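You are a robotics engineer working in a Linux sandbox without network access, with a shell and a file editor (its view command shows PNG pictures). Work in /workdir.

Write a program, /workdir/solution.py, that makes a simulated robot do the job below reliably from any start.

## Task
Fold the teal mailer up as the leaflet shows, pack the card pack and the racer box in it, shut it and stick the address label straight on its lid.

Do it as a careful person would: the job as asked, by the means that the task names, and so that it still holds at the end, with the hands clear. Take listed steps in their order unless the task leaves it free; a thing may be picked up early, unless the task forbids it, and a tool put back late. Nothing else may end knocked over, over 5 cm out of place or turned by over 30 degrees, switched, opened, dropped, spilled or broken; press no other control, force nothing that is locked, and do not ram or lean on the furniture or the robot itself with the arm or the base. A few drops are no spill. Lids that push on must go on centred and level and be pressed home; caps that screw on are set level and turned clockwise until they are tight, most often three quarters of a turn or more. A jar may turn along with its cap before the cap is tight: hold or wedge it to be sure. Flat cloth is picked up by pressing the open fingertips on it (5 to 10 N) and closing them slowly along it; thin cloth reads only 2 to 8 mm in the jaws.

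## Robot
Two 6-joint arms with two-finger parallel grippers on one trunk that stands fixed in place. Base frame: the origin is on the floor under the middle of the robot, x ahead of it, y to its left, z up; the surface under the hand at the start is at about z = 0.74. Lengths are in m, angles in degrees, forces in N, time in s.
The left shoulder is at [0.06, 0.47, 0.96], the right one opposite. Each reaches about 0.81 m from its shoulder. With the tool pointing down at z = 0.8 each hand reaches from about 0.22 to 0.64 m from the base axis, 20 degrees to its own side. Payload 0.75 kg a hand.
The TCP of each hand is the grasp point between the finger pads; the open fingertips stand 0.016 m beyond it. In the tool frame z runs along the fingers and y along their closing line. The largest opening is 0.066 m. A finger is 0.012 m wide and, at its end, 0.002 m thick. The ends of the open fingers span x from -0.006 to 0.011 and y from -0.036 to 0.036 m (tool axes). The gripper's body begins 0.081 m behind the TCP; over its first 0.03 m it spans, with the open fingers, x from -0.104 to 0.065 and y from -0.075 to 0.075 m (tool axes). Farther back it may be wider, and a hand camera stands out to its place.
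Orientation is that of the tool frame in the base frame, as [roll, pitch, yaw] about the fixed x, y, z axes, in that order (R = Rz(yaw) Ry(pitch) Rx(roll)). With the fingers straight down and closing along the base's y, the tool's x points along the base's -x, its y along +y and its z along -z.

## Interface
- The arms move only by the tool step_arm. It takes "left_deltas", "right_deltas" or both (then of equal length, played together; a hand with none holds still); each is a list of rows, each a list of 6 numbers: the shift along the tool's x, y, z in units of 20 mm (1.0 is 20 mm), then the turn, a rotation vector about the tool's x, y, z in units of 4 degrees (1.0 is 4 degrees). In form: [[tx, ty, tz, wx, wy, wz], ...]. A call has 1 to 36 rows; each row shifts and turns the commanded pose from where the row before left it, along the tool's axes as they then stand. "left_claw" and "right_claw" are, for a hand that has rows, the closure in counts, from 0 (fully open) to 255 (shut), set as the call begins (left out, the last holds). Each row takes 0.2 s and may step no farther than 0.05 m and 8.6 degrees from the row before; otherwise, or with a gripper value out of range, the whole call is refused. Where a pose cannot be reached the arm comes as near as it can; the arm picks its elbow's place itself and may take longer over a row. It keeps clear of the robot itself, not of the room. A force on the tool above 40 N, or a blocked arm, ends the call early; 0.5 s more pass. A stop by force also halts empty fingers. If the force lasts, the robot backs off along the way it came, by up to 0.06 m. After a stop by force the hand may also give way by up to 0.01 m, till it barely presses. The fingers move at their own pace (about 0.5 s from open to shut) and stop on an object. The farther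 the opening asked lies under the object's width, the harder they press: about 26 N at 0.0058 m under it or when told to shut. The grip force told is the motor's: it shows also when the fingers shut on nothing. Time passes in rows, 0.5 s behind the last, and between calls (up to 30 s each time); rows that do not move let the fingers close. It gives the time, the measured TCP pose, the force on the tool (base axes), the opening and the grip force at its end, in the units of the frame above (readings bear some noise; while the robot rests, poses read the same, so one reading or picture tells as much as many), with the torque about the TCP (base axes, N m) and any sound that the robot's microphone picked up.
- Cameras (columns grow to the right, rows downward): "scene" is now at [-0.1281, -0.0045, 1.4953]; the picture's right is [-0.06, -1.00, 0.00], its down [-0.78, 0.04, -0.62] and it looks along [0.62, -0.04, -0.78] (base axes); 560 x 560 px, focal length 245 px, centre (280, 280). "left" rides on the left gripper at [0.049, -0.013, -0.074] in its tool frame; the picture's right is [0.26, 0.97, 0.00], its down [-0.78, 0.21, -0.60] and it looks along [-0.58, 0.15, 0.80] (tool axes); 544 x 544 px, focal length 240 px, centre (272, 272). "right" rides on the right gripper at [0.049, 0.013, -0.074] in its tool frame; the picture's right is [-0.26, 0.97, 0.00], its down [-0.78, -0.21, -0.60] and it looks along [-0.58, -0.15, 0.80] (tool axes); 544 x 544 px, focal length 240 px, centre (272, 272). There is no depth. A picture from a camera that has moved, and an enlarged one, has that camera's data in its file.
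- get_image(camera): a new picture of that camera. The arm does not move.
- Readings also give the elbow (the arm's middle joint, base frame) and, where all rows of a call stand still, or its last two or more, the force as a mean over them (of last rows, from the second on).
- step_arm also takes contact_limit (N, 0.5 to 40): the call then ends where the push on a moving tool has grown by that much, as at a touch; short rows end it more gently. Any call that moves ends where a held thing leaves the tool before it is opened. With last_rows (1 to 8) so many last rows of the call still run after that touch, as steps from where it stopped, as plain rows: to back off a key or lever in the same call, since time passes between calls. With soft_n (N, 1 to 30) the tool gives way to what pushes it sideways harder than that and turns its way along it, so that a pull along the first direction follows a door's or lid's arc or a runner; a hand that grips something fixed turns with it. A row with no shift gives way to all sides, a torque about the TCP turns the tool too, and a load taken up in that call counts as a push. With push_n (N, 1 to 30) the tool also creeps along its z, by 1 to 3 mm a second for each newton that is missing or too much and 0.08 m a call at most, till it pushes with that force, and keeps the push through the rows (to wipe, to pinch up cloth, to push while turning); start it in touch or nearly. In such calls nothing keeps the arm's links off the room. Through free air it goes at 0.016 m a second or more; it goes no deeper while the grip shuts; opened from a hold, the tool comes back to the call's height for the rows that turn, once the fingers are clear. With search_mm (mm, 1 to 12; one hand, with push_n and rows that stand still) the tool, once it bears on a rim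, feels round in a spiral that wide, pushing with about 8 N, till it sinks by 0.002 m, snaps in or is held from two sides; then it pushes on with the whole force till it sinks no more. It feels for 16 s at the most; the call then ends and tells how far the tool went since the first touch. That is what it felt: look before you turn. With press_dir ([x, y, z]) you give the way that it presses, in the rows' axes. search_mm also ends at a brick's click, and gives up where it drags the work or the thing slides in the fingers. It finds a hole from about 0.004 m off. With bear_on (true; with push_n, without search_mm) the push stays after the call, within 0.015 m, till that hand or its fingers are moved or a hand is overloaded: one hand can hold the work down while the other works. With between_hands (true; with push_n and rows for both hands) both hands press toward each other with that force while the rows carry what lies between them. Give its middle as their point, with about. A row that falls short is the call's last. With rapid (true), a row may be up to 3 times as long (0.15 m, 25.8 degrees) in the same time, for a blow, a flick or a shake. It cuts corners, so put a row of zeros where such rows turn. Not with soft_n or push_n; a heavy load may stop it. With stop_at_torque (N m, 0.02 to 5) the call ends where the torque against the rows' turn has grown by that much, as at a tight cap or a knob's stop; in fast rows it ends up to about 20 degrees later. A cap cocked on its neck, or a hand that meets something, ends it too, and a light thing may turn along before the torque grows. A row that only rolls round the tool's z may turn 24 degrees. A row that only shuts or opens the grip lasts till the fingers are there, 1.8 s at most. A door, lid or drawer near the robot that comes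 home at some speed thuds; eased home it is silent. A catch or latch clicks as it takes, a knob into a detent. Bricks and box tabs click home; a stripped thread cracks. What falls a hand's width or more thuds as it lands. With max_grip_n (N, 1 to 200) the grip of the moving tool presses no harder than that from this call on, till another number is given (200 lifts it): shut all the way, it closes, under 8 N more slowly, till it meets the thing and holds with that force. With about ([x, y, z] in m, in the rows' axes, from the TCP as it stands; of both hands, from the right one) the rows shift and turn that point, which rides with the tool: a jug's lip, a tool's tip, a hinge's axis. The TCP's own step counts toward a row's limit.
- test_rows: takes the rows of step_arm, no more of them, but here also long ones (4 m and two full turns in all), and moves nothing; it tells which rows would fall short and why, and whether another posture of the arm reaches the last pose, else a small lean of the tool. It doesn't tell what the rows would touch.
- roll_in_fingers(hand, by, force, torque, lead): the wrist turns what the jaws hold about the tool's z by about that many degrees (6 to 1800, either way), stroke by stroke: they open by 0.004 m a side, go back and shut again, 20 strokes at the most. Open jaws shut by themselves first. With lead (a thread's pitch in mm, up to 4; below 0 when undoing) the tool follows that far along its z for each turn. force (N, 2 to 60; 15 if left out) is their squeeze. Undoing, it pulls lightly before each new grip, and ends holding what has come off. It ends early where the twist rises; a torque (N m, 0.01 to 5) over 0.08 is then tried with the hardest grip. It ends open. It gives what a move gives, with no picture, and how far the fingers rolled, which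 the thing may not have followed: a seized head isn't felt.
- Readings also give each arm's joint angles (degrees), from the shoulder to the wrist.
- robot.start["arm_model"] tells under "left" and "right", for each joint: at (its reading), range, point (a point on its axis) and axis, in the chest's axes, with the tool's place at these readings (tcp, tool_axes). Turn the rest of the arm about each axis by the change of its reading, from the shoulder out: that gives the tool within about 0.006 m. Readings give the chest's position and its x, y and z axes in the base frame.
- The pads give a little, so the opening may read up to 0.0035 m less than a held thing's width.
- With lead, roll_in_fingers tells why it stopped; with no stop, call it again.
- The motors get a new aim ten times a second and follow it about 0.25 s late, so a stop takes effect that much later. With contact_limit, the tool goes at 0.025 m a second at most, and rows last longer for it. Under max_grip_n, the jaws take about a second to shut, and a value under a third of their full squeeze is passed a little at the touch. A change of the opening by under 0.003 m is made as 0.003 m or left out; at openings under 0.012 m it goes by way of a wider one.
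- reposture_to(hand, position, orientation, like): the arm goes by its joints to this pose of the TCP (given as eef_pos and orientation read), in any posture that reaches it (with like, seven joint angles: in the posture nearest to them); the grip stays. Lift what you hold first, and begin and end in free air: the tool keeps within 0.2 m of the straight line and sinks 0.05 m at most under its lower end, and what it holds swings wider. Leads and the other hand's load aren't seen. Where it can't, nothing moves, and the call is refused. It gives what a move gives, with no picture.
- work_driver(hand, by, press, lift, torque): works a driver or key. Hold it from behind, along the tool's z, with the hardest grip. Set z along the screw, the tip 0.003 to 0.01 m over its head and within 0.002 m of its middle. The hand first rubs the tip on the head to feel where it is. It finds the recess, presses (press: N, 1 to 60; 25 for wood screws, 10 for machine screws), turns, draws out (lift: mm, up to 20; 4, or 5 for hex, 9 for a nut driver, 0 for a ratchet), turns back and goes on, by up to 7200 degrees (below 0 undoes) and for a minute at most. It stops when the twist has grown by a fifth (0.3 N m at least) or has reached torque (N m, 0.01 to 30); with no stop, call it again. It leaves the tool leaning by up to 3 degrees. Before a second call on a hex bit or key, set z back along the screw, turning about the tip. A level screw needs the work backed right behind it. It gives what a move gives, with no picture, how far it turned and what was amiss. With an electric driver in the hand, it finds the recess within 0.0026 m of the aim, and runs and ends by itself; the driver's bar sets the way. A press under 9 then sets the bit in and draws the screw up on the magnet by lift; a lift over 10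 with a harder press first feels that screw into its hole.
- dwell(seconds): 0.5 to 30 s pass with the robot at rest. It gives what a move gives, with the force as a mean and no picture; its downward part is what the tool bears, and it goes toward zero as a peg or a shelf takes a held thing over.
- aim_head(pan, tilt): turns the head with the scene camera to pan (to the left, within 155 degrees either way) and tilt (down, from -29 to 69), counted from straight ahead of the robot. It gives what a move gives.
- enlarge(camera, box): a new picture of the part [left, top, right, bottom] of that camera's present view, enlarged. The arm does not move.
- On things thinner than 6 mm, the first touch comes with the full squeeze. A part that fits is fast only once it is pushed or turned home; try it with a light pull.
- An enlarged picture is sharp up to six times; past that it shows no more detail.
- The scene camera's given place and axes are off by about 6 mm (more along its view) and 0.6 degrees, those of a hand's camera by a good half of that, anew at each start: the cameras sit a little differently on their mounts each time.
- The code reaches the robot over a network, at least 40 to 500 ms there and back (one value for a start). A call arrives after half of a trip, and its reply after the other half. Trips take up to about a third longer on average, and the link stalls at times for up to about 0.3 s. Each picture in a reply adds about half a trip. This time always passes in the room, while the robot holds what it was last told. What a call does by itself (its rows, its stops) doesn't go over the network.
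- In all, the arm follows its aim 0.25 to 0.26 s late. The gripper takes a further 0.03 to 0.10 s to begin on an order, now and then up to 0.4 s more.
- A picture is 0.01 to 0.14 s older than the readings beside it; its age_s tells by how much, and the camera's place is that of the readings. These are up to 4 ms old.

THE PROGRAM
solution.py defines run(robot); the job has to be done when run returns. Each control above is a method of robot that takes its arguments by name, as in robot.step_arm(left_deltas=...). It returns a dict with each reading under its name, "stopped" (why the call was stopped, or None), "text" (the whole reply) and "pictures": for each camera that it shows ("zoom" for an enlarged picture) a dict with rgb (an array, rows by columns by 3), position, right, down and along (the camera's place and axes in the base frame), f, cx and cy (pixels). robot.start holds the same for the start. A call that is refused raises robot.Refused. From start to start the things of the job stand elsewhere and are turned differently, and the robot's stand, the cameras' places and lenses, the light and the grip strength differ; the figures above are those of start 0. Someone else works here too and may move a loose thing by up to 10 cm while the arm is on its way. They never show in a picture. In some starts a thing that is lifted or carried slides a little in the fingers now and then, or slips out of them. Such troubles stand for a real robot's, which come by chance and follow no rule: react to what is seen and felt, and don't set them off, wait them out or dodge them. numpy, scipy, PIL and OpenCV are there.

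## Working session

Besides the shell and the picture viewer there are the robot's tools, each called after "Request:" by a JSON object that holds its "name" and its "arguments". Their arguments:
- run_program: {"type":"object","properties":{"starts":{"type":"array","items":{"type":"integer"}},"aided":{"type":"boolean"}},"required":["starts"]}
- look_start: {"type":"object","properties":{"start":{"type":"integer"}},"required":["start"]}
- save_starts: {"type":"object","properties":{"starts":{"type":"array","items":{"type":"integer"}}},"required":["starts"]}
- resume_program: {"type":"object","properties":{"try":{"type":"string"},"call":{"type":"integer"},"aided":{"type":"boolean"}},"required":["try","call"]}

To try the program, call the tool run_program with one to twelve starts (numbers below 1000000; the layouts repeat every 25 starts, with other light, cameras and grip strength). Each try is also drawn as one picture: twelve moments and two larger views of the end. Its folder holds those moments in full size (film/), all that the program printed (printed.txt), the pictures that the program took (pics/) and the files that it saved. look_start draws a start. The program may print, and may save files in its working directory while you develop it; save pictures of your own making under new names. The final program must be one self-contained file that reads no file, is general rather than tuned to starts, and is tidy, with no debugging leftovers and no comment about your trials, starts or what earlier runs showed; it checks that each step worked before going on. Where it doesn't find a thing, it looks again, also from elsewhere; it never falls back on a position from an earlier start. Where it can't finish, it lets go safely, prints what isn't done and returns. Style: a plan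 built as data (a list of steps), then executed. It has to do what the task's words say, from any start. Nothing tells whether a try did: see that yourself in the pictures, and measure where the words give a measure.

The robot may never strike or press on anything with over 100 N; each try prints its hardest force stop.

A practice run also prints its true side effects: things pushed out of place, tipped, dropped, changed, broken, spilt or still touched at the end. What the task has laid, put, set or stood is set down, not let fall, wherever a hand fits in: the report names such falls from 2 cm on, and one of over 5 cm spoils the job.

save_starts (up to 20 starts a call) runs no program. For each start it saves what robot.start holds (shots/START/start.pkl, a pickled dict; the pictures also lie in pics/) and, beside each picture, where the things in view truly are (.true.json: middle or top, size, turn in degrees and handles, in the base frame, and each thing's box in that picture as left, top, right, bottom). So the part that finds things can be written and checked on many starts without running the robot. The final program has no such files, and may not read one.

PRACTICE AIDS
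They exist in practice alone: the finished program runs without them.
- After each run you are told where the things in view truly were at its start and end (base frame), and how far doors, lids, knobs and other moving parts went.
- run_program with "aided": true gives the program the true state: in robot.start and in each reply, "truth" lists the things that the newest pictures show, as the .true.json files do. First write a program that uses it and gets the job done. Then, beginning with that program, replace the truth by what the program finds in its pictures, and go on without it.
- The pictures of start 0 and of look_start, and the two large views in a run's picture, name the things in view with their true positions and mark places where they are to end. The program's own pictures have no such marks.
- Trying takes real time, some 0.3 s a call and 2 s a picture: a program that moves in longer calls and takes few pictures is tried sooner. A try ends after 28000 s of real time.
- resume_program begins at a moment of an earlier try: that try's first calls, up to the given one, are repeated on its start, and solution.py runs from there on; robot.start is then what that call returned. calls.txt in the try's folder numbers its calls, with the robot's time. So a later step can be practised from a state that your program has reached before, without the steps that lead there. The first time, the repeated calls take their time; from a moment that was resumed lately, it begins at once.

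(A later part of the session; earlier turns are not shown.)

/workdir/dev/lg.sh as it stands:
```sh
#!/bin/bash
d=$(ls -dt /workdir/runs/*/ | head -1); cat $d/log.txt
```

```bash
cd /workdir/src; ls; wc -l s[0-9]*.py; cat s4b_label.py
```

```text
d0_dev.py
dp.py
dry.py
ed.py
final.py
l1.py
l2.py
l3.py
l4.py
l5.py
lg.sh
lib.py
mk.py
mont.py
mp.py
o1.py
o10.py
o11.py
o12.py
o13.py
o14.py
o15.py
o16.py
o17.py
o18.py
o2.py
o3.py
o4.py
o5.py
o6.py
o7.py
o8.py
o9.py
old
p1.py
p2.py
pv.py
q.py
s1_core.py
s2_model.py
s2b_track.py
s2c_things.py
s3_cal.py
s4_job.py
s4b_label.py
s5_plan.py
steps.sh
t1.py
t10.py
t2.py
t3.py
t4.py
t5.py
t6.py
t7.py
t8.py
t9.py
v0.py
v1.py
v2.py
v3.py
v4.py
v5.py
vl.py
wing.sh
x1.py
x10.py
x11.py
x12.py
x13.py
x14.py
x15.py
x2.py
x3.py
x4.py
x5.py
x6.py
x7.py
x8.py
x9.py
xb.py
xr.py
   491 s1_core.py
   201 s2_model.py
   128 s2b_track.py
   206 s2c_things.py
    95 s3_cal.py
   799 s4_job.py
   180 s4b_label.py
   174 s5_plan.py
  2274 total


# ---------------------------------------------------------------- the label

LABEL_PLACE = (0, -16, 67.5)        # on the shut lid, a little right of the middle, as the leaflet has it
FINGERS = np.array([(x * (5.5 + 0.325 * z), y * (25 + 0.39 * z), -z) for x in (-1, 1) for y in (-1, 1) for z in range(0, 71, 5)])


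class Pinch:
    """The way to take the label's free end from its left (1) or its right (-1). The hand slopes down at it."""

    DEPTH, OPENING = 16.0, 45.0

    def __init__(self, label, side):
        self.label, self.side = label, side
        self.axes = turn(EX, 55 * side) @ turn(EY, 15) @ np.column_stack([side * EX, EZ, -side * EY])

    def tip(self, out, level, width):
        """Pose of the hand with its lower finger this far out from the label's middle line, at this level.

        The deeper the finger, the wider it is beside the feeder's bar, and the farther it keeps from that.
        """
        spot = carry(self.label.frame, (-32 + 0.22 * min(level, 0), self.side * out, level))
        return finger(self.label.frame[:3, :3] @ self.axes, spot, -EZ, width)

    def path(self):
        beside = self.tip(38, -self.DEPTH, self.OPENING)
        return [drawn_back(beside, 120), beside, self.tip(21, -self.DEPTH, self.OPENING), self.tip(10, 120, 0)]

    def clearance(self):
        """How near the fingers come to the robot's base plate."""
        return min((carry(tip, FINGERS)[:, ::2] - STAND).max(1).min() for tip in self.path())

    def grasp(self):
        """Pose of the hand, coming from the right, in the frame of the label once that has sprung flat between the fingers."""
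        up = self.axes[:, 1] * np.sign(self.axes[2, 1])
        flat = turn(np.cross(up, EZ), np.degrees(np.arccos(up[2]))) @ self.axes
        return pose(turn(EZ, 90 + 90 * self.side)) @ pose(flat, (-32, 14 * self.side, 0))


def pinches(label):
    return sorted((Pinch(label, side) for side in (-1, 1)), key=lambda pinch: -min(pinch.clearance(), 10))


def see_label(job):
    rough = job.elsewhere(lambda: find_label(job.rig.picture('scene')))
    stencil = Stencil(job.rig.close_up(rough.middle, 190), LABEL, on_dark=True)
    job.label = fit_block(rough, [stencil], ON_THE_FLAT)[0]
    job.seen_thing(LABEL, job.label)  # dev


def label_is_free(job, attempts):
    """Whether the fingers fit between the feeder and the robot, or the feeder has been turned as far as it may be."""
    turned = abs(yaw_of(job.label.frame) - job.feeder_yaw)
    return pinches(job.label)[0].clearance() > job.finger_room or turned > 14 or attempts > 2


def turn_feeder(job):
    """Nudge the feeder's far end aslant, which swings one side of the label away from the robot."""
    see_label(job)
    rig, frame = job.rig, job.label.frame
    side = 1 if job.feeder_yaw < -10 else -1
    push = 7 * frame[:3, :3] @ unit((0.6, -side, 0))

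    def at(x, out):
        return frame @ pose(attitude(0, 28 * side, 180), (x, side * out, -25))

    rig.travel({'right': drawn_back(at(78, 72), 90)}, {'right': 0})
    rig.move({'right': at(78, 70)}, stride=15, free=True)
    rig.move({'right': [at(78, 60), at(93, 45)]}, stride=3, force={'right': push}, rest=2)
    rig.insist('right', push, 20)
    rig.move({'right': at(88, 66)}, stride=6)
    job.leave('right', back=90)
    see_label(job)


def take_label(job):
    """Hook one finger under the end that stands out from the feeder, close the fingers and peel the label off."""
    rig = job.rig
    see_label(job)
    pinch = next((way for way in pinches(job.label) if rig.enter('right', way.path()) and rig.allows('right', way.path())), None)
    if pinch is None:
        job.finger_room = pinches(job.label)[0].clearance() + 4
        raise Setback('the label is out of reach')
    note('pinch', pinch.side, rig.arm['right'].flipped, [round(p.clearance()) for p in pinches(job.label)])  # dev
    rig.move({'right': drawn_back(pinch.path()[1], 60)}, width={'right': pinch.OPENING}, free=True)
    rig.settle('right')
    pinch.label = job.confirm(LABEL, job.label, 'right')
    rig.move({'right': pinch.path()[1:3]}, stride=6, free=True)
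    job.snap('right')  # dev
    rig.move({'right': pinch.tip(18, 2, pinch.OPENING)}, stride=5)
    for width in pinch.OPENING * vec(0.6, 0.3, 0):
        rig.move({'right': pinch.tip(18, 3, width)}, width={'right': width}, rest=2)
    job.snap('right')  # dev
    rig.move({'right': pinch.tip(10, 55, 0)}, stride=4)
    rig.move({'right': pinch.tip(10, 120, 0)}, stride=10)
    job.snap('right')  # dev
    job.pinch, job.grasp = pinch, pinch.grasp()
    job.park('right')


def measure_grasp(job):
    """See how the label lies between the fingers. Returns whether that is much as it was thought to."""
    guess = Block(job.rig.arm['right'].tip @ inv(job.grasp), SIZES[LABEL])
    stencil = Stencil(job.rig.close_up(guess.middle, 190), LABEL)
    seen = fit_block(guess, [stencil], np.eye(6)[[0, 1, 3, 5]])[0]
    seen, match = fit_block(seen, [stencil], np.eye(6)[[0, 1, 3, 4, 5]])
    offset = inv(guess.frame) @ seen.frame
    job.seen_thing(LABEL, seen, match, offset[:3, 3], np.degrees(rotvec_of(offset)))  # dev
    if match < 0.4 or max(gap(guess.frame, seen.frame)) > 40:
        job.grasp = None
        raise Setback('the label is not in the fingers')
    _, pitch, yaw = np.degrees(rotvec_of(offset))
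    job.grasp = inv(nudge(vec(*offset[:2, 3], 0, 0, np.clip(pitch, -8, 8), yaw))) @ job.grasp
    return norm(offset[:2, 3]) < 3 and abs(yaw) < 1


def lay_label(job):
    """Set the label's left edge on the lid, lower the rest, pin it with the other hand and let go.

    The finger that is drawn out twists the label a little, so it is laid that much the other way.
    """
    rig, home = job.rig, job.mailer.frame @ pose(turn(EZ, 2 * job.pinch.side - 1), LABEL_PLACE)

    def tilted(angle, y=0.0, z=0.0):
        return home @ shift(0, y, z) @ about(29.5 * EY, EX, -angle) @ job.grasp

    if not rig.enter('right', [tilted(35, z=120), tilted(20, y=-15, z=70), tilted(35), tilted(30, y=-35, z=-14)]):
        raise Setback('the lid is out of reach')
    for _ in range(4):
        rig.move({'right': tilted(20, y=-15, z=70)}, free=True)
        rig.settle('right')
        if measure_grasp(job):
            break
    job.check()
    rig.move({'right': tilted(35, z=10)}, free=True)
    rig.settle('right')
    low = tilted(30, y=-3.5, z=-14)
    rig.move({'right': [tilted(35), low]}, stride=3)
    job.snap('right')  # dev
    job.grasp = None
    thumb = pose(job.axes(0, 27, 90), carry(home, (0, 19, 1)))
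    rig.travel({'left': drawn_back(thumb, 70)}, {'left': 50})
    job.press('left', thumb, 7, 50)
    opened = finger(low[:3, :3], low[:3, 3], -EZ, 14)
    rig.move({'right': opened}, width={'right': 14}, rest=3)
    rig.move({'right': shift(*-30 * home[:3, 1]) @ opened}, stride=4)
    job.leave('right', 'left', back=60)


def return_label(job):
    """Leave a label that cannot be used on top of its feeder."""
    job.grasp, pinch = None, Pinch(Block(job.label.frame @ shift(40), job.label.size), job.pinch.side)
    if job.rig.enter('right', [pinch.tip(10, 120, 0), pinch.tip(18, 5, 0)]):
        job.rig.move({'right': [pinch.tip(-10, 50, 0), pinch.tip(18, 5, 0)]}, stride=8)
        job.rig.move({'right': [pinch.tip(18, 5, 20), pinch.tip(50, 5, 20)]}, width={'right': 20}, stride=4)


def label_on_lid(job):
    """The label's pose in the mailer's frame, or None if it is not on the lid."""
    guess = Block(job.mailer.frame @ shift(*LABEL_PLACE), SIZES[LABEL])
    seen, match = fit_block(guess, [Stencil(job.rig.close_up(guess.middle, 230), LABEL)], ON_THE_FLAT)
    job.seen_thing(LABEL, seen, match)  # dev
    return inv(job.mailer.frame) @ seen.frame if match > 0.6 and gap(seen.frame, guess.frame)[0] < 35 else None


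def press_label(job):
    """Dab the whole label down with the fingertips."""
    label = label_on_lid(job)
    if label is None:
        raise Setback('the label is not seen on the lid')
    frame = job.mailer.frame @ label
    dabs = [(pose(frame[:3, :3] @ attitude(0, 14, 90), carry(frame, (0, y, 0))), width)
            for width, ys in ((22, (22, 8, -8, -22)), (OPEN, (-22, -8, 8, 22))) for y in ys]
    job.approach('left', dabs[0][0], 60, dabs[0][1])
    for tip, width in dabs:
        job.press('left', tip, 4, width)
        job.rig.move({'left': raised(tip, 6)}, stride=6)
    job.leave('left', back=60)
    job.finished.add('label')
```

```bash
cd /workdir/src; cat s5_plan.py; cat lg.sh; cat steps.sh
```

```text
# ---------------------------------------------------------------- getting ready

def find_blank(job):
    """Park the hands, find the flat mailer and learn from it how the head's camera really sits."""
    rig = job.rig
    job.park(*HANDS)
    rig.call('aim_head', pan=GAZES[-1][0], tilt=GAZES[-1][1])
    blank = job.elsewhere(lambda: find_flat(rig.picture('scene')))
    picture = rig.close_up(carry(blank.frame, (80, 0, 0)), 620)
    blank = refine(blank, [picture], [], (20, 12, 7, 4))
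    if fit_camera(blank, picture, (6, 4, 3)) is None:
        raise Setback('the flat mailer is not seen well')
    rig.correct_head(picture.camera)
    job.mailer = blank


def measure_arm(job, hand):
    try:
        calibrate_arm(job.rig, hand, job.mailer)
    finally:
        job.park(hand)
        picture = job.rig.close_up(carry(job.mailer.frame, (80, 0, 0)), 700)
        before, job.mailer = job.mailer, refine(climb(rove(job.mailer, [picture]), [picture]), [picture], [])
    if gap(before.frame, job.mailer.frame)[0] > 2:
        raise Moved('the mailer has been moved')
    job.finished.add(f'{hand} arm')


def survey(job):
    """Measure from the arms' own origin from now on, and choose where on the table each part of the work is done."""
    rig, middle = job.rig, job.mailer.frame[:3, 3]
    drift = np.mean([middle - carry(arm.base, middle) for arm in rig.arm.values()], 0)[:2]
    for arm in rig.arm.values():
        arm.base, arm.goal = shift(*drift) @ arm.base, shift(*drift) @ arm.goal
    rig.correct_head(shift(*drift) @ rig.view.camera)
    job.mailer = job.mailer.changed((*drift, 0))
    see_label(job)
    job.feeder_yaw = yaw_of(job.label.frame)
    board = job.elsewhere(lambda: find_board(rig.picture('scene')))
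    job.obstacles = [(outline_of(feeder_corners(job.label)), FEEDER_TOP), (board, BOARD + 22)]
    feeder, board = job.obstacles[0][0][:, 1].max(), board[:, 1].min()
    flat = max(min(0, board - 245), min(feeder + 245, (feeder + board) / 2))
    left = min(flat, max(board - 265, feeder + 245, -100))
    job.places = {'back ear': vec(297, flat, -flat / 9), 'back wall': vec(395, flat, 0), 'front wall': vec(426, flat, -15),
                  'left side': vec(385, left, 0), 'right side': vec(380, np.clip(feeder + 395, flat, 140), 0),
                  'packing': vec(392, np.clip(board - 240, -10, 20), 0), 'lid': vec(392, 20, 0)}
    note('survey', drift, feeder, board, [int(p[1]) for p in job.places.values()])  # dev


# ---------------------------------------------------------------- the plan

class Step:
    """One item of the plan.

    done(job, attempts) tells whether it holds, and act(job, attempts) tries to bring that about once the steps that
    it needs hold. folds gives the angles at which it should leave creases, or None if the mailer is not to be looked at.
    """

    def __init__(self, name, act, done, folds=(), needs=(), tries=4):
        self.name, self.act, self.done, self.needs, self.tries = name, act, done, needs, tries
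        self.folds = None if folds is None else dict(folds)


def doing(action, *arguments):
    return lambda job, attempts: action(job, *arguments)


def noted(mark):
    return lambda job, attempts: mark in job.finished


def folded(least, *creases):
    return lambda job, attempts: all(job.mailer.angles[name] >= least - 2 * attempts for name in creases)


def placed(work):
    def done(job, attempts):
        miss = job.mailer.place - job.places[work]
        slack = max(1.0 if job.mailer.angles['front wall'] > 60 else 1.35, attempts / 3)
        return norm(miss[:2]) < 9 * slack and abs(miss[2]) < 3.5 * slack

    return Step(f'slide the mailer into place for the {work}', lambda job, attempts: slide(job, job.places[work]), done, tries=12)


def handle(end, place):
    ear = f'left {end} ear'
    return Step(f'raise the {ear} as a handle', doing(raise_handle, end),
                lambda job, attempts: job.mailer.angles[ear] > 30 or job.mailer.angles[f'{end} wall'] > 30,
                {ear: 55}, [place], 6)


def wall(end, angle, seconds, rest, least, needs):
    return Step(f'fold the {end} wall', lambda job, attempts: crease_wall(job, end, min(angle + 3 * attempts, 164), seconds),
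                folded(least, f'{end} wall'), {f'{end} wall': rest, f'left {end} ear': 3}, needs)


def side(hand, place):
    ears = [f'{hand} {end} ear' for end in END]
    tuck_in = Step(f'fold the {hand} ears in', doing(fold_ears, hand), folded(74, *ears), dict.fromkeys(ears, 86), [place])
    roll = Step(f'roll the {hand} side wall over the ears till its tabs click', doing(fold_side, hand),
                lambda job, attempts: job.mailer.angles[f'{hand} outer wall'] > 82 and (job.clicks[hand] >= 2 or attempts >= 4),
                dict.fromkeys(['front wall', 'back wall', *ears, *(f'{hand} {part}' for part in SIDE_PARTS)], 90),
                [tuck_in, place], 6)
    return Step(f'press the {hand} side wall home', doing(press_side, hand),
                lambda job, attempts: f'{hand} side' in job.finished and job.mailer.angles[f'{hand} outer wall'] > 82, needs=[roll])


def build_plan():
    far, askew, front = placed('back ear'), placed('front wall'), placed('lid')
    wings = [Step(f'fold the {hand} wing of the lid', doing(fold_wing, hand), folded(82, f'{hand} wing'),
                  {f'{hand} wing': 88}, [front]) for hand in HANDS]
    tuck = Step('fold the tuck flap', doing(crease_tuck, 116, 1), folded(42, 'tuck flap'), {'tuck flap': 60}, [front])
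    shut = Step('shut the lid', doing(shut_lid), folded(85, 'lid'), {'lid': 90, 'tuck flap': 90}, [tuck, *wings, front])
    room = Step('make room for the fingers at the feeder', doing(turn_feeder), label_is_free, None)
    take = Step('take the label off its feeder', doing(take_label), lambda job, attempts: job.grasp is not None, None, [room])
    return [
        Step('find the flat mailer', doing(find_blank), lambda job, attempts: job.mailer is not None, None),
        *(Step(f'measure the {hand} arm', doing(measure_arm, hand), noted(f'{hand} arm'), None) for hand in HANDS),
        Step('find the board and the feeder', doing(survey), lambda job, attempts: bool(job.places)),
        wall('back', 130, 3, 60, 40, [handle('back', far), far]),
        wall('back', 158, 10, 91, 85, [placed('back wall')]),
        wall('front', 158, 10, 91, 85, [handle('front', askew), askew]),
        *(side(hand, placed(f'{hand} side')) for hand in HANDS),
        *(Step(f'pack the {name}', doing(pack, name), partial(is_packed, name=name), needs=[placed('packing')], tries=6)
          for name in BERTHS),
        shut,
        Step('lay the label on the lid', doing(lay_label), lambda job, attempts: label_on_lid(job) is not None, needs=[shut, take]),
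        Step('press the label down', doing(press_label), noted('label')),
    ]


def achieve(job, step):
    """Work at a step till it holds. An attempt that is given up because a thing was moved counts for little."""
    attempts = 0.0
    while not step.done(job, int(attempts)):
        if attempts >= step.tries:
            raise Stuck(f'could not {step.name}')
        for need in step.needs:
            achieve(job, need)
        job.begin(step, attempts)  # dev
        in_doubt = False
        try:
            step.act(job, int(attempts))
            attempts += 1
        except Setback as setback:
            print(f'{step.name}: {setback}')
            note('SETBACK', setback)  # dev
            job.recover()
            attempts += 0.25 if isinstance(setback, Moved) else 1
            in_doubt = True
        if step.folds is not None:
            job.look(step.folds, in_doubt)


def let_go_of_all(job):
    with suppress(Setback):
        if job.grasp is not None:
            return_label(job)
    with suppress(Setback):
        job.recover()


def run(robot):
    job, plan = Job(robot), build_plan()
    for index, step in enumerate(plan):
        try:
            achieve(job, step)
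        except (Setback, Stuck) as trouble:
            let_go_of_all(job)
            print(f'Stopped: {trouble}. Not done:', '; '.join(step.name for step in plan[index:]))
            return
    print('The mailer is folded, packed, shut and labelled.')
#!/bin/bash
# lg.sh RUN [from] [to] : compact log
f=$(ls -d /workdir/runs/$1*|head -1)/log.txt
awk -v a=${2:-0} -v b=${3:-99999} '/^== /{on=($2>=a && $2<b)} on' $f | grep -vE "${F:-quality|  check}" | cut -c1-${W:-170} | sed -E 's/\.([] ])/\1/g; s/ +/ /g; s/\[ /[/g; s/ \]/]/g'
#!/bin/bash
# steps.sh RUN : one line of step names per start
for d in /workdir/runs/$1*; do echo -n "$(basename $d | sed 's/.*start//'): "; grep -E '^== |SETBACK|GAVE UP|DONE|STOP|Error' $d/log.txt | sed -E 's/^== ([0-9]+) t[0-9]+ r[0-9]+ /\1 /; s/slide the mailer into place for the .*/s/; s/ #.*//; s/ the / /g; s/ as a handle//; s/ wall over.*//; s/ wall home//; s/ of lid//; s/fold //; s/^STOP [0-9]+ .*held thing.*/slip/; s/^SETBACK .*/!/; s/ off its.*//; s/ on lid//; s/left/L/; s/right/R/' | awk 'NR>4' | sed -E 's/^[0-9]+ s$/s/' | tr '\n' ',' | cut -c1-900; echo; done
```

```bash
cd /workdir/src; cat s4_job.py | sed -n 1,420p
```

```text
# ---------------------------------------------------------------- the job

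END = {'back': 1, 'front': -1}
GAZES = ((20, 60), (-20, 60), (0, 55))


def park_pose(hand):
    side = SIDE[hand]
    return pose(attitude(0, 25 * side, 180 * side), (370, 290 * side, TABLE + 220))


def finger(axes, place, outward, width=OPEN):
    """Pose of a hand whose finger on the outward side ends at this place."""
    return pose(axes, place) @ shift(0, -np.sign(axes[:, 1] @ outward) * width / 2, 0)


def on_panel(mailer, panel, point, bearing, rise, camera):
    """Pose of a hand with its fingertips on both sides of a point of a panel.

    Seen on the flat blank, the hand lies towards this bearing and rises from the card by this angle, with its
    camera to the left (1) or the right (-1) of the bearing.
    """
    frame = mailer.frames()[list(PANELS).index(panel)]
    return frame @ pose(turn(EZ, bearing) @ turn(EY, -rise) @ np.column_stack([camera * EY, -camera * EZ, -EX]), point)


def raised(tip, height):
    return shift(z=height) @ tip


def at_level(tip, level):
    return raised(tip, TABLE + level - tip[2, 3])


def drawn_back(tip, distance):
    return tip @ shift(z=-distance)


def grounded(tip, level, width=0.0):
    """This pose, lifted or lowered till the lowest corner of its fingertips is at this level over the table."""
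    low = tip[2, 3] - 5.2 * abs(tip[2, 0]) - (width / 2 + 1) * abs(tip[2, 1])
    return raised(tip, TABLE + level - low)


def through(keys, steps=3):
    """Rows of numbers that lead evenly through the given rows, the first one left out."""
    keys = np.array(keys, float)
    return [a + (b - a) * share for a, b in zip(keys, keys[1:]) for share in np.linspace(0, 1, steps + 1)[1:]]


class Job:
    """What is known of the scene, and the moves that many steps share."""

    def __init__(self, robot):
        self.rig = Rig(robot)
        self.mailer, self.goods, self.doubted = None, {}, None
        self.label, self.pinch, self.grasp = None, None, None
        self.places, self.obstacles = {}, []
        self.feeder_yaw, self.finger_room = 0.0, 6.0
        self.clicks = dict.fromkeys(HANDS, 0)
        self.finished = set()

    def pictures(self, point, span):
        return [self.rig.close_up(point, span), *map(self.rig.picture, HANDS)]

    def elsewhere(self, search):
        """Run a search, and while it finds nothing run it again with the head turned another way."""
        for pan, tilt in GAZES:
            try:
                return search()
            except Setback:
                self.rig.call('aim_head', pan=pan, tilt=tilt)
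                self.rig.picture('scene')
        return search()

    def look(self, folds, in_doubt=False):
        """See the mailer anew, with the hands parked. folds tells how its creases should have changed."""
        def search():
            pictures, best, most = self.pictures(carry(self.mailer.frame, (20, 0, 60)), 560), None, 0.45
            for far, angles in itertools.product((False, True), (folds, {})):
                guess = self.mailer.changed(angles=angles)
                seen = track(rove(guess, pictures) if far else guess, pictures, folds)
                note('  quality', far, round(quality(seen, pictures), 2))  # dev
                if quality(seen, pictures) > most:
                    best, most = seen, quality(seen, pictures)
                if most > 0.62 and not (in_doubt and angles):
                    break
            self.seen(pictures, best)  # dev
            if best is None:
                raise Setback('the mailer is not in view')
            return best

        self.mailer = self.elsewhere(search)

    def check(self):
        """Make sure, just before a hand touches it, that the mailer is still in its place."""
        pictures = [self.rig.close_up(carry(self.mailer.frame, (20, 0, 30)), 560)]
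        seen = refine(climb(self.mailer, pictures), pictures, [])
        distance, angle = gap(seen.frame, self.mailer.frame)
        note('  check', round(distance, 1), round(angle, 1), round(agreement(seen, pictures)), round(agreement(self.mailer, pictures)))  # dev
        if (distance > 6 or angle > 3) and agreement(seen, pictures) > agreement(self.mailer, pictures):
            raise Moved('the mailer has been moved')

    def glance(self, *creases):
        """Follow the mailer and these creases while the hands are at work on it."""
        self.mailer = refine(self.mailer, [self.rig.close_up(carry(self.mailer.frame, (20, 0, 80)), 500)], creases, (12, 7, 4, 3))
        self.seen([], self.mailer)  # dev

    def find(self, name):
        """Search the board and then the mailer's surroundings for one of the goods."""
        def search():
            last = self.goods[name].middle if name in self.goods else vec(400, self.places['packing'][1] + 380, TABLE)
            for point, span in ((last, 420), (vec(400, 250, TABLE), 900)):
                try:
                    return find_goods(name, self.pictures(point, span), self.mailer)
                except Setback as setback:
                    failure = setback
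            raise failure

        self.goods[name] = self.elsewhere(search)
        self.seen_thing(name, self.goods[name])  # dev
        return self.goods[name]

    def confirm(self, name, thing, hand, levels=()):
        """See a thing, which may rest at one of these other levels, from the hand that is about to take it.

        If that fails, the head has to find it twice in the same place.
        """
        picture, doubted, self.doubted = self.rig.picture(hand), self.doubted, None
        seen, match = fit_edges(thing, picture, ON_THE_FLAT, vec(8, 8, 4))
        for level in levels:
            other, rival = fit_edges(thing.resting(level, self.rig.view.camera), picture, ON_THE_FLAT, vec(8, 8, 4))
            if rival > match + 0.06:
                seen, match = other, rival
        self.seen_thing(name, seen, match)  # dev
        if match > 0.55:
            return seen
        seen, match = fit_block(thing, [Stencil(picture, name)], ON_THE_FLAT)
        self.seen_thing(name, seen, match)  # dev
        if match > 0.65 and norm(seen.middle - thing.middle) < 10:
            return seen
        if doubted is None or norm(doubted.middle - thing.middle) > 4:
            self.doubted = thing
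            raise Moved(f'the {name} has been moved')
        return thing

    def axes(self, lean_x, lean_y, camera):
        """Tool axes given in the mailer's frame."""
        return self.mailer.frame[:3, :3] @ attitude(lean_x, lean_y, camera)

    def approach(self, hand, tip, back, width):
        self.rig.travel({hand: drawn_back(tip, back)}, {hand: width})
        self.check()

    def recover(self):
        """After a setback: ease off, let go of the card, back away and park."""
        for hand in sorted(HANDS, key=lambda hand: hand not in self.rig.stopped):
            arm = self.rig.arm[hand]
            if self.grasp is None and arm.asked + 1 < arm.width:
                self.rig.grip(hand, min(arm.width + 25, OPEN), max_grip_n=200)
            for way in (drawn_back(raised(arm.tip, 5), 80), raised(arm.tip, 80), shift(30, 30 * SIDE[hand], 80) @ arm.tip):
                try:
                    if gap(arm.tip, park_pose(hand))[0] > 60:
                        self.rig.move({hand: way}, stride=15)
                    self.park(hand)
                    break
                except Setback as setback:
                    print(setback)
            else:
                self.rig.anchor(hand, park_pose(hand))

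    def park(self, *hands):
        for hand in hands:
            arm = self.rig.arm[hand]
            if arm.flipped or not arm.synced:
                self.rig.move({hand: pose(arm.goal[:3, :3], park_pose(hand)[:3, 3])}, stride=35)
                self.rig.anchor(hand, park_pose(hand))
        self.rig.travel({hand: park_pose(hand) for hand in hands})

    def leave(self, *hands, back=130):
        """Lift the hands off what they touch, draw them back and park them."""
        lifted = {hand: raised(self.rig.arm[hand].goal, 8) for hand in hands}
        self.rig.move({hand: [tip, drawn_back(tip, back), pose(tip[:3, :3], between(drawn_back(tip, back), park_pose(hand), 0.6)[:3, 3])]
                       for hand, tip in lifted.items()})
        self.park(*hands)

    def press(self, hand, tip, newtons, width=0.0):
        """Set the fingertips down gently from just above, and press."""
        self.rig.move({hand: raised(tip, 5)}, free=True, width={hand: width})
        self.rig.settle(hand)
        for push in sorted({1.5, newtons}):
            self.rig.move({hand: tip}, stride=2, force={hand: -push * EZ})

    def hold_down(self, hand, point, axes, width=0.0):
        """Pin the card to the table at this point of the mailer's frame."""
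        tip = grounded(pose(axes, carry(self.mailer.frame, (*point, 0))), CARD, width)
        self.approach(hand, tip, 130, width)
        self.rig.move({hand: drawn_back(tip, 30)}, free=True)
        self.press(hand, tip, 10, width)

    def pry(self, hand, creases, panel, point, outward, camera, tops, lean=0.0, above=60):
        """Raise a flap that lies on the table: press a finger against its edge and lift, a little more each time.

        The flap springs back to a little above the table, so the next bite gets under it. The hand ends there.
        """
        rig, flat = self.rig, self.mailer.changed(angles=dict.fromkeys(creases, 0))
        way = flat.frame[:3, :3] @ outward
        axes = self.axes(*(6 * outward[:2] + (lean, 0)), camera)

        def at(angle, beyond=0.0):
            spot = flat.changed(angles=dict.fromkeys(creases, angle / len(creases))).spot(panel, point + beyond * outward)
            return raised(finger(axes, spot, way), -0.5 + 5.2 * abs(axes[2, 0]))

        rig.travel({hand: raised(at(0, 5), above)}, {hand: OPEN})
        rig.move({hand: raised(at(0, 5), 6)}, free=True)
        rig.settle(hand)
        rig.move({hand: at(0, 5)}, stride=4, force={hand: -2.5 * EZ})
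        for top in tops:
            rig.move({hand: at(0)}, stride=3, force={hand: -5 * way - 2.5 * EZ}, rest=2)
            rig.move({hand: [at(top * share) for share in (0.33, 0.67, 1)]}, stride=6, force={hand: -5 * way})
            self.say(hand, panel, way)  # dev
            rig.move({hand: [at(0.8 * top, 7), at(0.4 * top, 7), raised(at(0, 5), 3), at(0, 5)]}, stride=10)
            self.say(hand, panel, way)  # dev

    def sweep(self, hand, panel, creases, keys, outward, width=OPEN, back=0, **options):
        """Lead a fingertip along with a folding panel, coming from this far back.

        Each key holds the angles of the creases, the fingertip's place on the flat blank and the hand's attitude.
        """
        way = []
        for key in through(keys[:1] + keys)[2:]:
            spot = self.mailer.changed(angles=dict(zip(creases, key))).spot(panel, key[-6:-3])
            way.append(finger(self.axes(*key[-3:]), spot, self.mailer.frame[:3, :3] @ outward, width))
        if back:
            self.rig.travel({hand: drawn_back(way[0], back)}, {hand: width})
        self.rig.move({hand: way}, width={hand: width}, **{'stride': 12} | options)
        self.say(hand, panel, self.mailer.frame[:3, :3] @ outward)  # dev


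# ---------------------------------------------------------------- moving the mailer about

EDGES = [(f'{hand} {panel}', vec(x, y * side, 0), vec(out_x, out_y * side, 0)) for hand, side in SIDE.items()
         for panel, x, y, out_x, out_y in (('inner wall', 52, 205, 1, 0), ('inner wall', -52, 205, -1, 0),
                                           ('wing', 190, 138.2, 0, 1), ('front ear', -85, 142.5, 0, 1))]
SHARES = np.linspace(0, 1, 7)
HAND = np.array([(x, y, -z) for xs, ys, z in (((0,), (0,), 0), ((-24, 24), (-25, 25), 57), ((62,), (-26, 26), 88),
                                              ((-22, 22), (-75, -40, 40, 75), 97), ((-115, -70), (-22, 22), 113))
                 for x in xs for y in ys])


def is_clear(tip, obstacles):
    """Whether a closed hand at this pose passes over or beside these obstacles, each given by outline and height."""
    return all(cv2.pointPolygonTest(outline, point[:2], True) < -20
               for point in carry(tip, HAND) for outline, height in obstacles if point[2] < TABLE + height + 10)


def drags(start, target):
    """Ways to slide the mailer straight with the fingertips pressed on its floor, which hardly lets it turn."""
    detours = [(target - start.place) * part for part in (1, 0.5)]
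    if abs(target[2] - start.place[2]) > 12:
        detours += [vec(x, y, 0) for x in (-40, 0, 40) for y in (-45, 45, 80)]
    for hand, detour in itertools.product(HANDS, detours):
        grip = pose(attitude(0, 0, 180), (30, 0, CARD))
        if start.angles['back wall'] > 30:
            lean = np.interp(start.angles['back wall'], (65, 88), (-10, -28))
            grip = pose(attitude(lean, 0, 180), (-22, 15 * SIDE[hand], CARD + 5.2 * sin(-lean)))
        stages = [start.changed(share * detour * (1, 1, 0)) for share in SHARES]
        yield hand, stages, [mailer.frame @ grip for mailer in stages], OPEN, 6


def pushes(start, target, obstacles):
    """Ways to turn the mailer with a fingertip against one of its edges.

    The tip trails, or it would dig into the table, and the hand leans away from the lid once that stands up.
    """
    angle, raised_lid = np.clip(target[2] - start.place[2], -25, 25), start.angles['back wall'] > 30
    middle, spread = (15 * EX, 115) if raised_lid else (45 * EX, 140)
    for (panel, point, outward), hand in itertools.product(EDGES, HANDS):
        lever = np.cross(outward, point - middle)[2]
        if lever * angle <= 0 or start.spot(panel, point)[2] > TABLE + 6:
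            continue
        pivot = middle + np.cross(outward, EZ) * spread ** 2 / lever
        frames = [start.frame @ about(pivot, EZ, share * angle) for share in SHARES]
        spots = [carry(start.frame, point + 12 * outward)] + [carry(frame, point + 4 * outward) for frame in frames]
        heading = unit(spots[-1] - spots[0])
        lean = 12 * heading + raised_lid * abs(outward[0]) * 18 * np.sign(point[1]) * start.frame[:3, 1]
        axes = attitude(max(lean[0] + 11 * max(heading[0], 0), 15 * (min(spot[0] for spot in spots) < 275)), lean[1], 180)
        way = [grounded(pose(axes, spot), 0) for spot in spots]
        if all(235 < tip[0, 3] < 600 and is_clear(tip, obstacles) for tip in way):
            yield hand, [Mailer(*frame[:2, 3], yaw_of(frame), start.angles) for frame in frames], way, 0, 1.5


def best_shove(job, target):
    """The drag or push within reach that brings the mailer nearest to a place without running it into something.

    A push away from the robot bears on the table the harder for its friction, so it counts as worse.
    """
    def cost(shove, then_push=True):
        hand, stages, way, width = shove[:4]
        miss = stages[-1].place - target
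        left = norm(miss[:2]) + 8 * max(abs(miss[2]) - 1.5, 0) + 35 * (not width and way[-1][0, 3] > way[0][0, 3] + 15)
        if width and then_push and abs(miss[2]) > 12:
            left = min([left, *(130 + cost(push, False) for push in pushes(stages[-1], target, job.obstacles))])
        overlap = max(sum(cv2.intersectConvexConvex(outline_of(corners), outline)[0] for corners in mailer.footprint()
                          for outline, _ in job.obstacles) for mailer in stages[2::2])
        return left + overlap / 4 - SIDE[hand] * way[0][1, 3] / 1000 + 100 * (gap(way[0], way[-1])[0] < 6)

    for shove in sorted([*drags(job.mailer, target), *pushes(job.mailer, target, job.obstacles)], key=cost):
        hand, _, way = shove[:3]
        if job.rig.arm[hand].reaches(drawn_back(way[0], 110), *way, shift(15, -15 * SIDE[hand]) @ way[-1]):
            return shove
    raise Setback('the mailer is out of reach')


def slide(job, target):
    """Take the mailer towards a place: by shoves while its front wall lies flat, then by a wall."""
    rig = job.rig
    if job.mailer.angles['front wall'] > 60:
        hand = 'left' if job.mailer.place[1] + target[1] > -20 else 'right'
        hold_box(job, hand, target, packed=job.mailer.angles['tuck flap'] > 30)
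        return let_go(job, hand)
    hand, stages, way, width, newtons = best_shove(job, target)
    note('  shove', hand, width, way[0][:3, 3].round(), stages[-1].place.round())  # dev
    job.approach(hand, way[0], 110, width)
    job.press(hand, way[0], newtons, width)
    job.mailer = stages[-1]
    rig.move({hand: way[1:]}, stride=8, force={hand: -newtons * EZ})
    behind = np.clip((way[-1] - rig.arm[hand].tip)[:2, 3], -15, 15)
    rig.move({hand: shift(*behind) @ way[-1]}, stride=4, force={hand: -newtons * EZ})
    note('  behind', behind, (way[-1] - rig.arm[hand].tip)[:3, 3])  # dev
    rig.move({hand: way[-1] if width else between(way[-1], way[-2], 8 / max(gap(way[-1], way[-2])[0], 0.1))})
    job.leave(hand, back=110)


# ---------------------------------------------------------------- folding

def raise_handle(job, end):
    """Stand the left ear of a wall up, to serve as a handle."""
    ear, x = f'left {end} ear', 92 * END[end]
    if end == 'back':
        job.hold_down('right', (-15, 30), job.axes(0, -30, -90))
    else:
        job.hold_down('right', (-25, -22), job.axes(-13, -28, 95))
    job.pry('left', [ear], ear, vec(x, 142.5, 0), EY, 180, (22, 40))
    job.sweep('left', ear, [ear], [(angle, x, reach, under, 0, lean, 180) for angle, reach, under, lean in (
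        (0, 138, 1, 6), (20, 136, -12, 6), (40, 136, -8, 10), (70, 134, -1, 20), (112, 134, -1, 18))], EY, rest=2)
    job.sweep('left', ear, [ear], [(90, x, 138, -1, 0, 22, 180), (60, x, 160, -8, 0, 25, 180)], EY, stride=18)
    job.leave('left', 'right', back=100)


def crease_wall(job, end, angle, seconds):
    """Pinch the left ear of a wall and fold the wall well over by it. The ear is bent so that the hand clears the table."""
    rig, wall, ear, way = job.rig, f'{end} wall', f'left {end} ear', END[end]

    def bent(angle):
        bend = np.interp(angle, (0, 20, 35, 45, 60, 75, 110, 130, 145, 165), (45, 40, 29, 22, 11, 0, -3, -14, -30, -48))
        return job.mailer.changed(angles={wall: angle, ear: bend})

    def grip(angle, back=0.0):
        point = (way * (102 + back * (0.3 + 0.5 * sin(angle))), 109 + back, CARD / 2)
        return on_panel(bent(angle), ear, point, 90 - 18 * way, 0, way)

    def thumb(angle):
        return pose(job.axes(8 if end == 'back' else -34, -10, -180), bent(angle).spot(wall, (way * 112, -25, -2)))

    now, after = job.mailer.angles[wall], np.clip(angle - 65, 60, 100)
    aside = shift(*(job.mailer.spot(ear, (way * 102, 125, 0)) - bent(now).spot(ear, (way * 102, 125, 0))))
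    rig.anchor('left', grip(now, 120), True)
    if end == 'front' and not rig.allows('left', [grip(now, 50), grip(now), grip(now + 20)]):
        job.places[wall] = job.mailer.place + (15, 0, -3)
        raise Setback(f'the {wall} lies too near the robot')
    job.check()
    rig.move({'left': aside @ grip(now, 50)}, width={'left': 44}, free=True)
    rig.move({'left': aside @ grip(now)}, stride=15, free=True)
    job.say('left', ear, EZ)  # dev
    rig.move({'left': grip(now)}, width={'left': 0}, rest=4)
    rig.move({'left': [grip(between) for between in np.linspace(now, min(angle, 135), 16)[1:]]}, stride=10)
    if angle > 135:
        rig.travel({'right': drawn_back(thumb(135), 90)}, {'right': 0})
        rig.move({'right': thumb(128)}, free=True)
        down = np.linspace(135, angle, 6)
        rig.move({'left': list(map(grip, down)), 'right': list(map(thumb, down))}, stride=6, force={'right': -5 * EZ})
        for newtons in range(7, 20, 2):
            note('thumb', newtons, (rig.arm['right'].tip - thumb(angle))[:3, 3], )  # dev
            if (rig.arm['right'].tip - thumb(angle))[2, 3] < 1:
                break
            rig.move({'right': thumb(angle)}, force={'right': -newtons * EZ})
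    rig.call('dwell', seconds=seconds)
    job.say('right', wall, EZ)  # dev
    if angle > 135:
        rig.move({'left': list(map(grip, down[::-1])), 'right': list(map(thumb, down[::-1]))}, stride=10)
        job.leave('right', back=90)
    rig.move({'left': [grip(between) for between in np.linspace(min(angle, 135), after, 6)[1:]]}, stride=15)
    rig.grip('left', 40)
    rig.move({'left': [grip(after, 50), raised(grip(after, 100), 60)]})
    job.park('left')


def box_grip(mailer, hand, packed=False):
    """Pose of a hand that pinches the front wall: or a side wall of the packed box, clear of the lid's flaps."""
    side = SIDE[hand]
    if packed:
        return mailer.frame @ pose(attitude(-29, 0, 0), (-22, 89.8 * side, 50))
    return mailer.frame @ pose(attitude(0, 22 * side, -90 * side), (-56.5, 48 * side, 39))


def hold_box(job, hand, place=None, packed=False):
    """Pinch the front wall, slide the box to this place, and press it on the table."""
    rig, tip = job.rig, box_grip(job.mailer, hand, packed)
    job.approach(hand, tip, 90, 40)
    rig.move({hand: tip}, stride=15, free=True)
    rig.settle(hand)
    rig.grip(hand, 0)
    if place is not None:
        way = [job.mailer.changed(share * (place - job.mailer.place)) for share in np.linspace(0, 1, 6)]
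        rig.move({hand: [raised(box_grip(mailer, hand, packed), 2) for mailer in way]}, stride=12, free=True)
        rig.settle(hand)
        job.mailer = way[-1]
```

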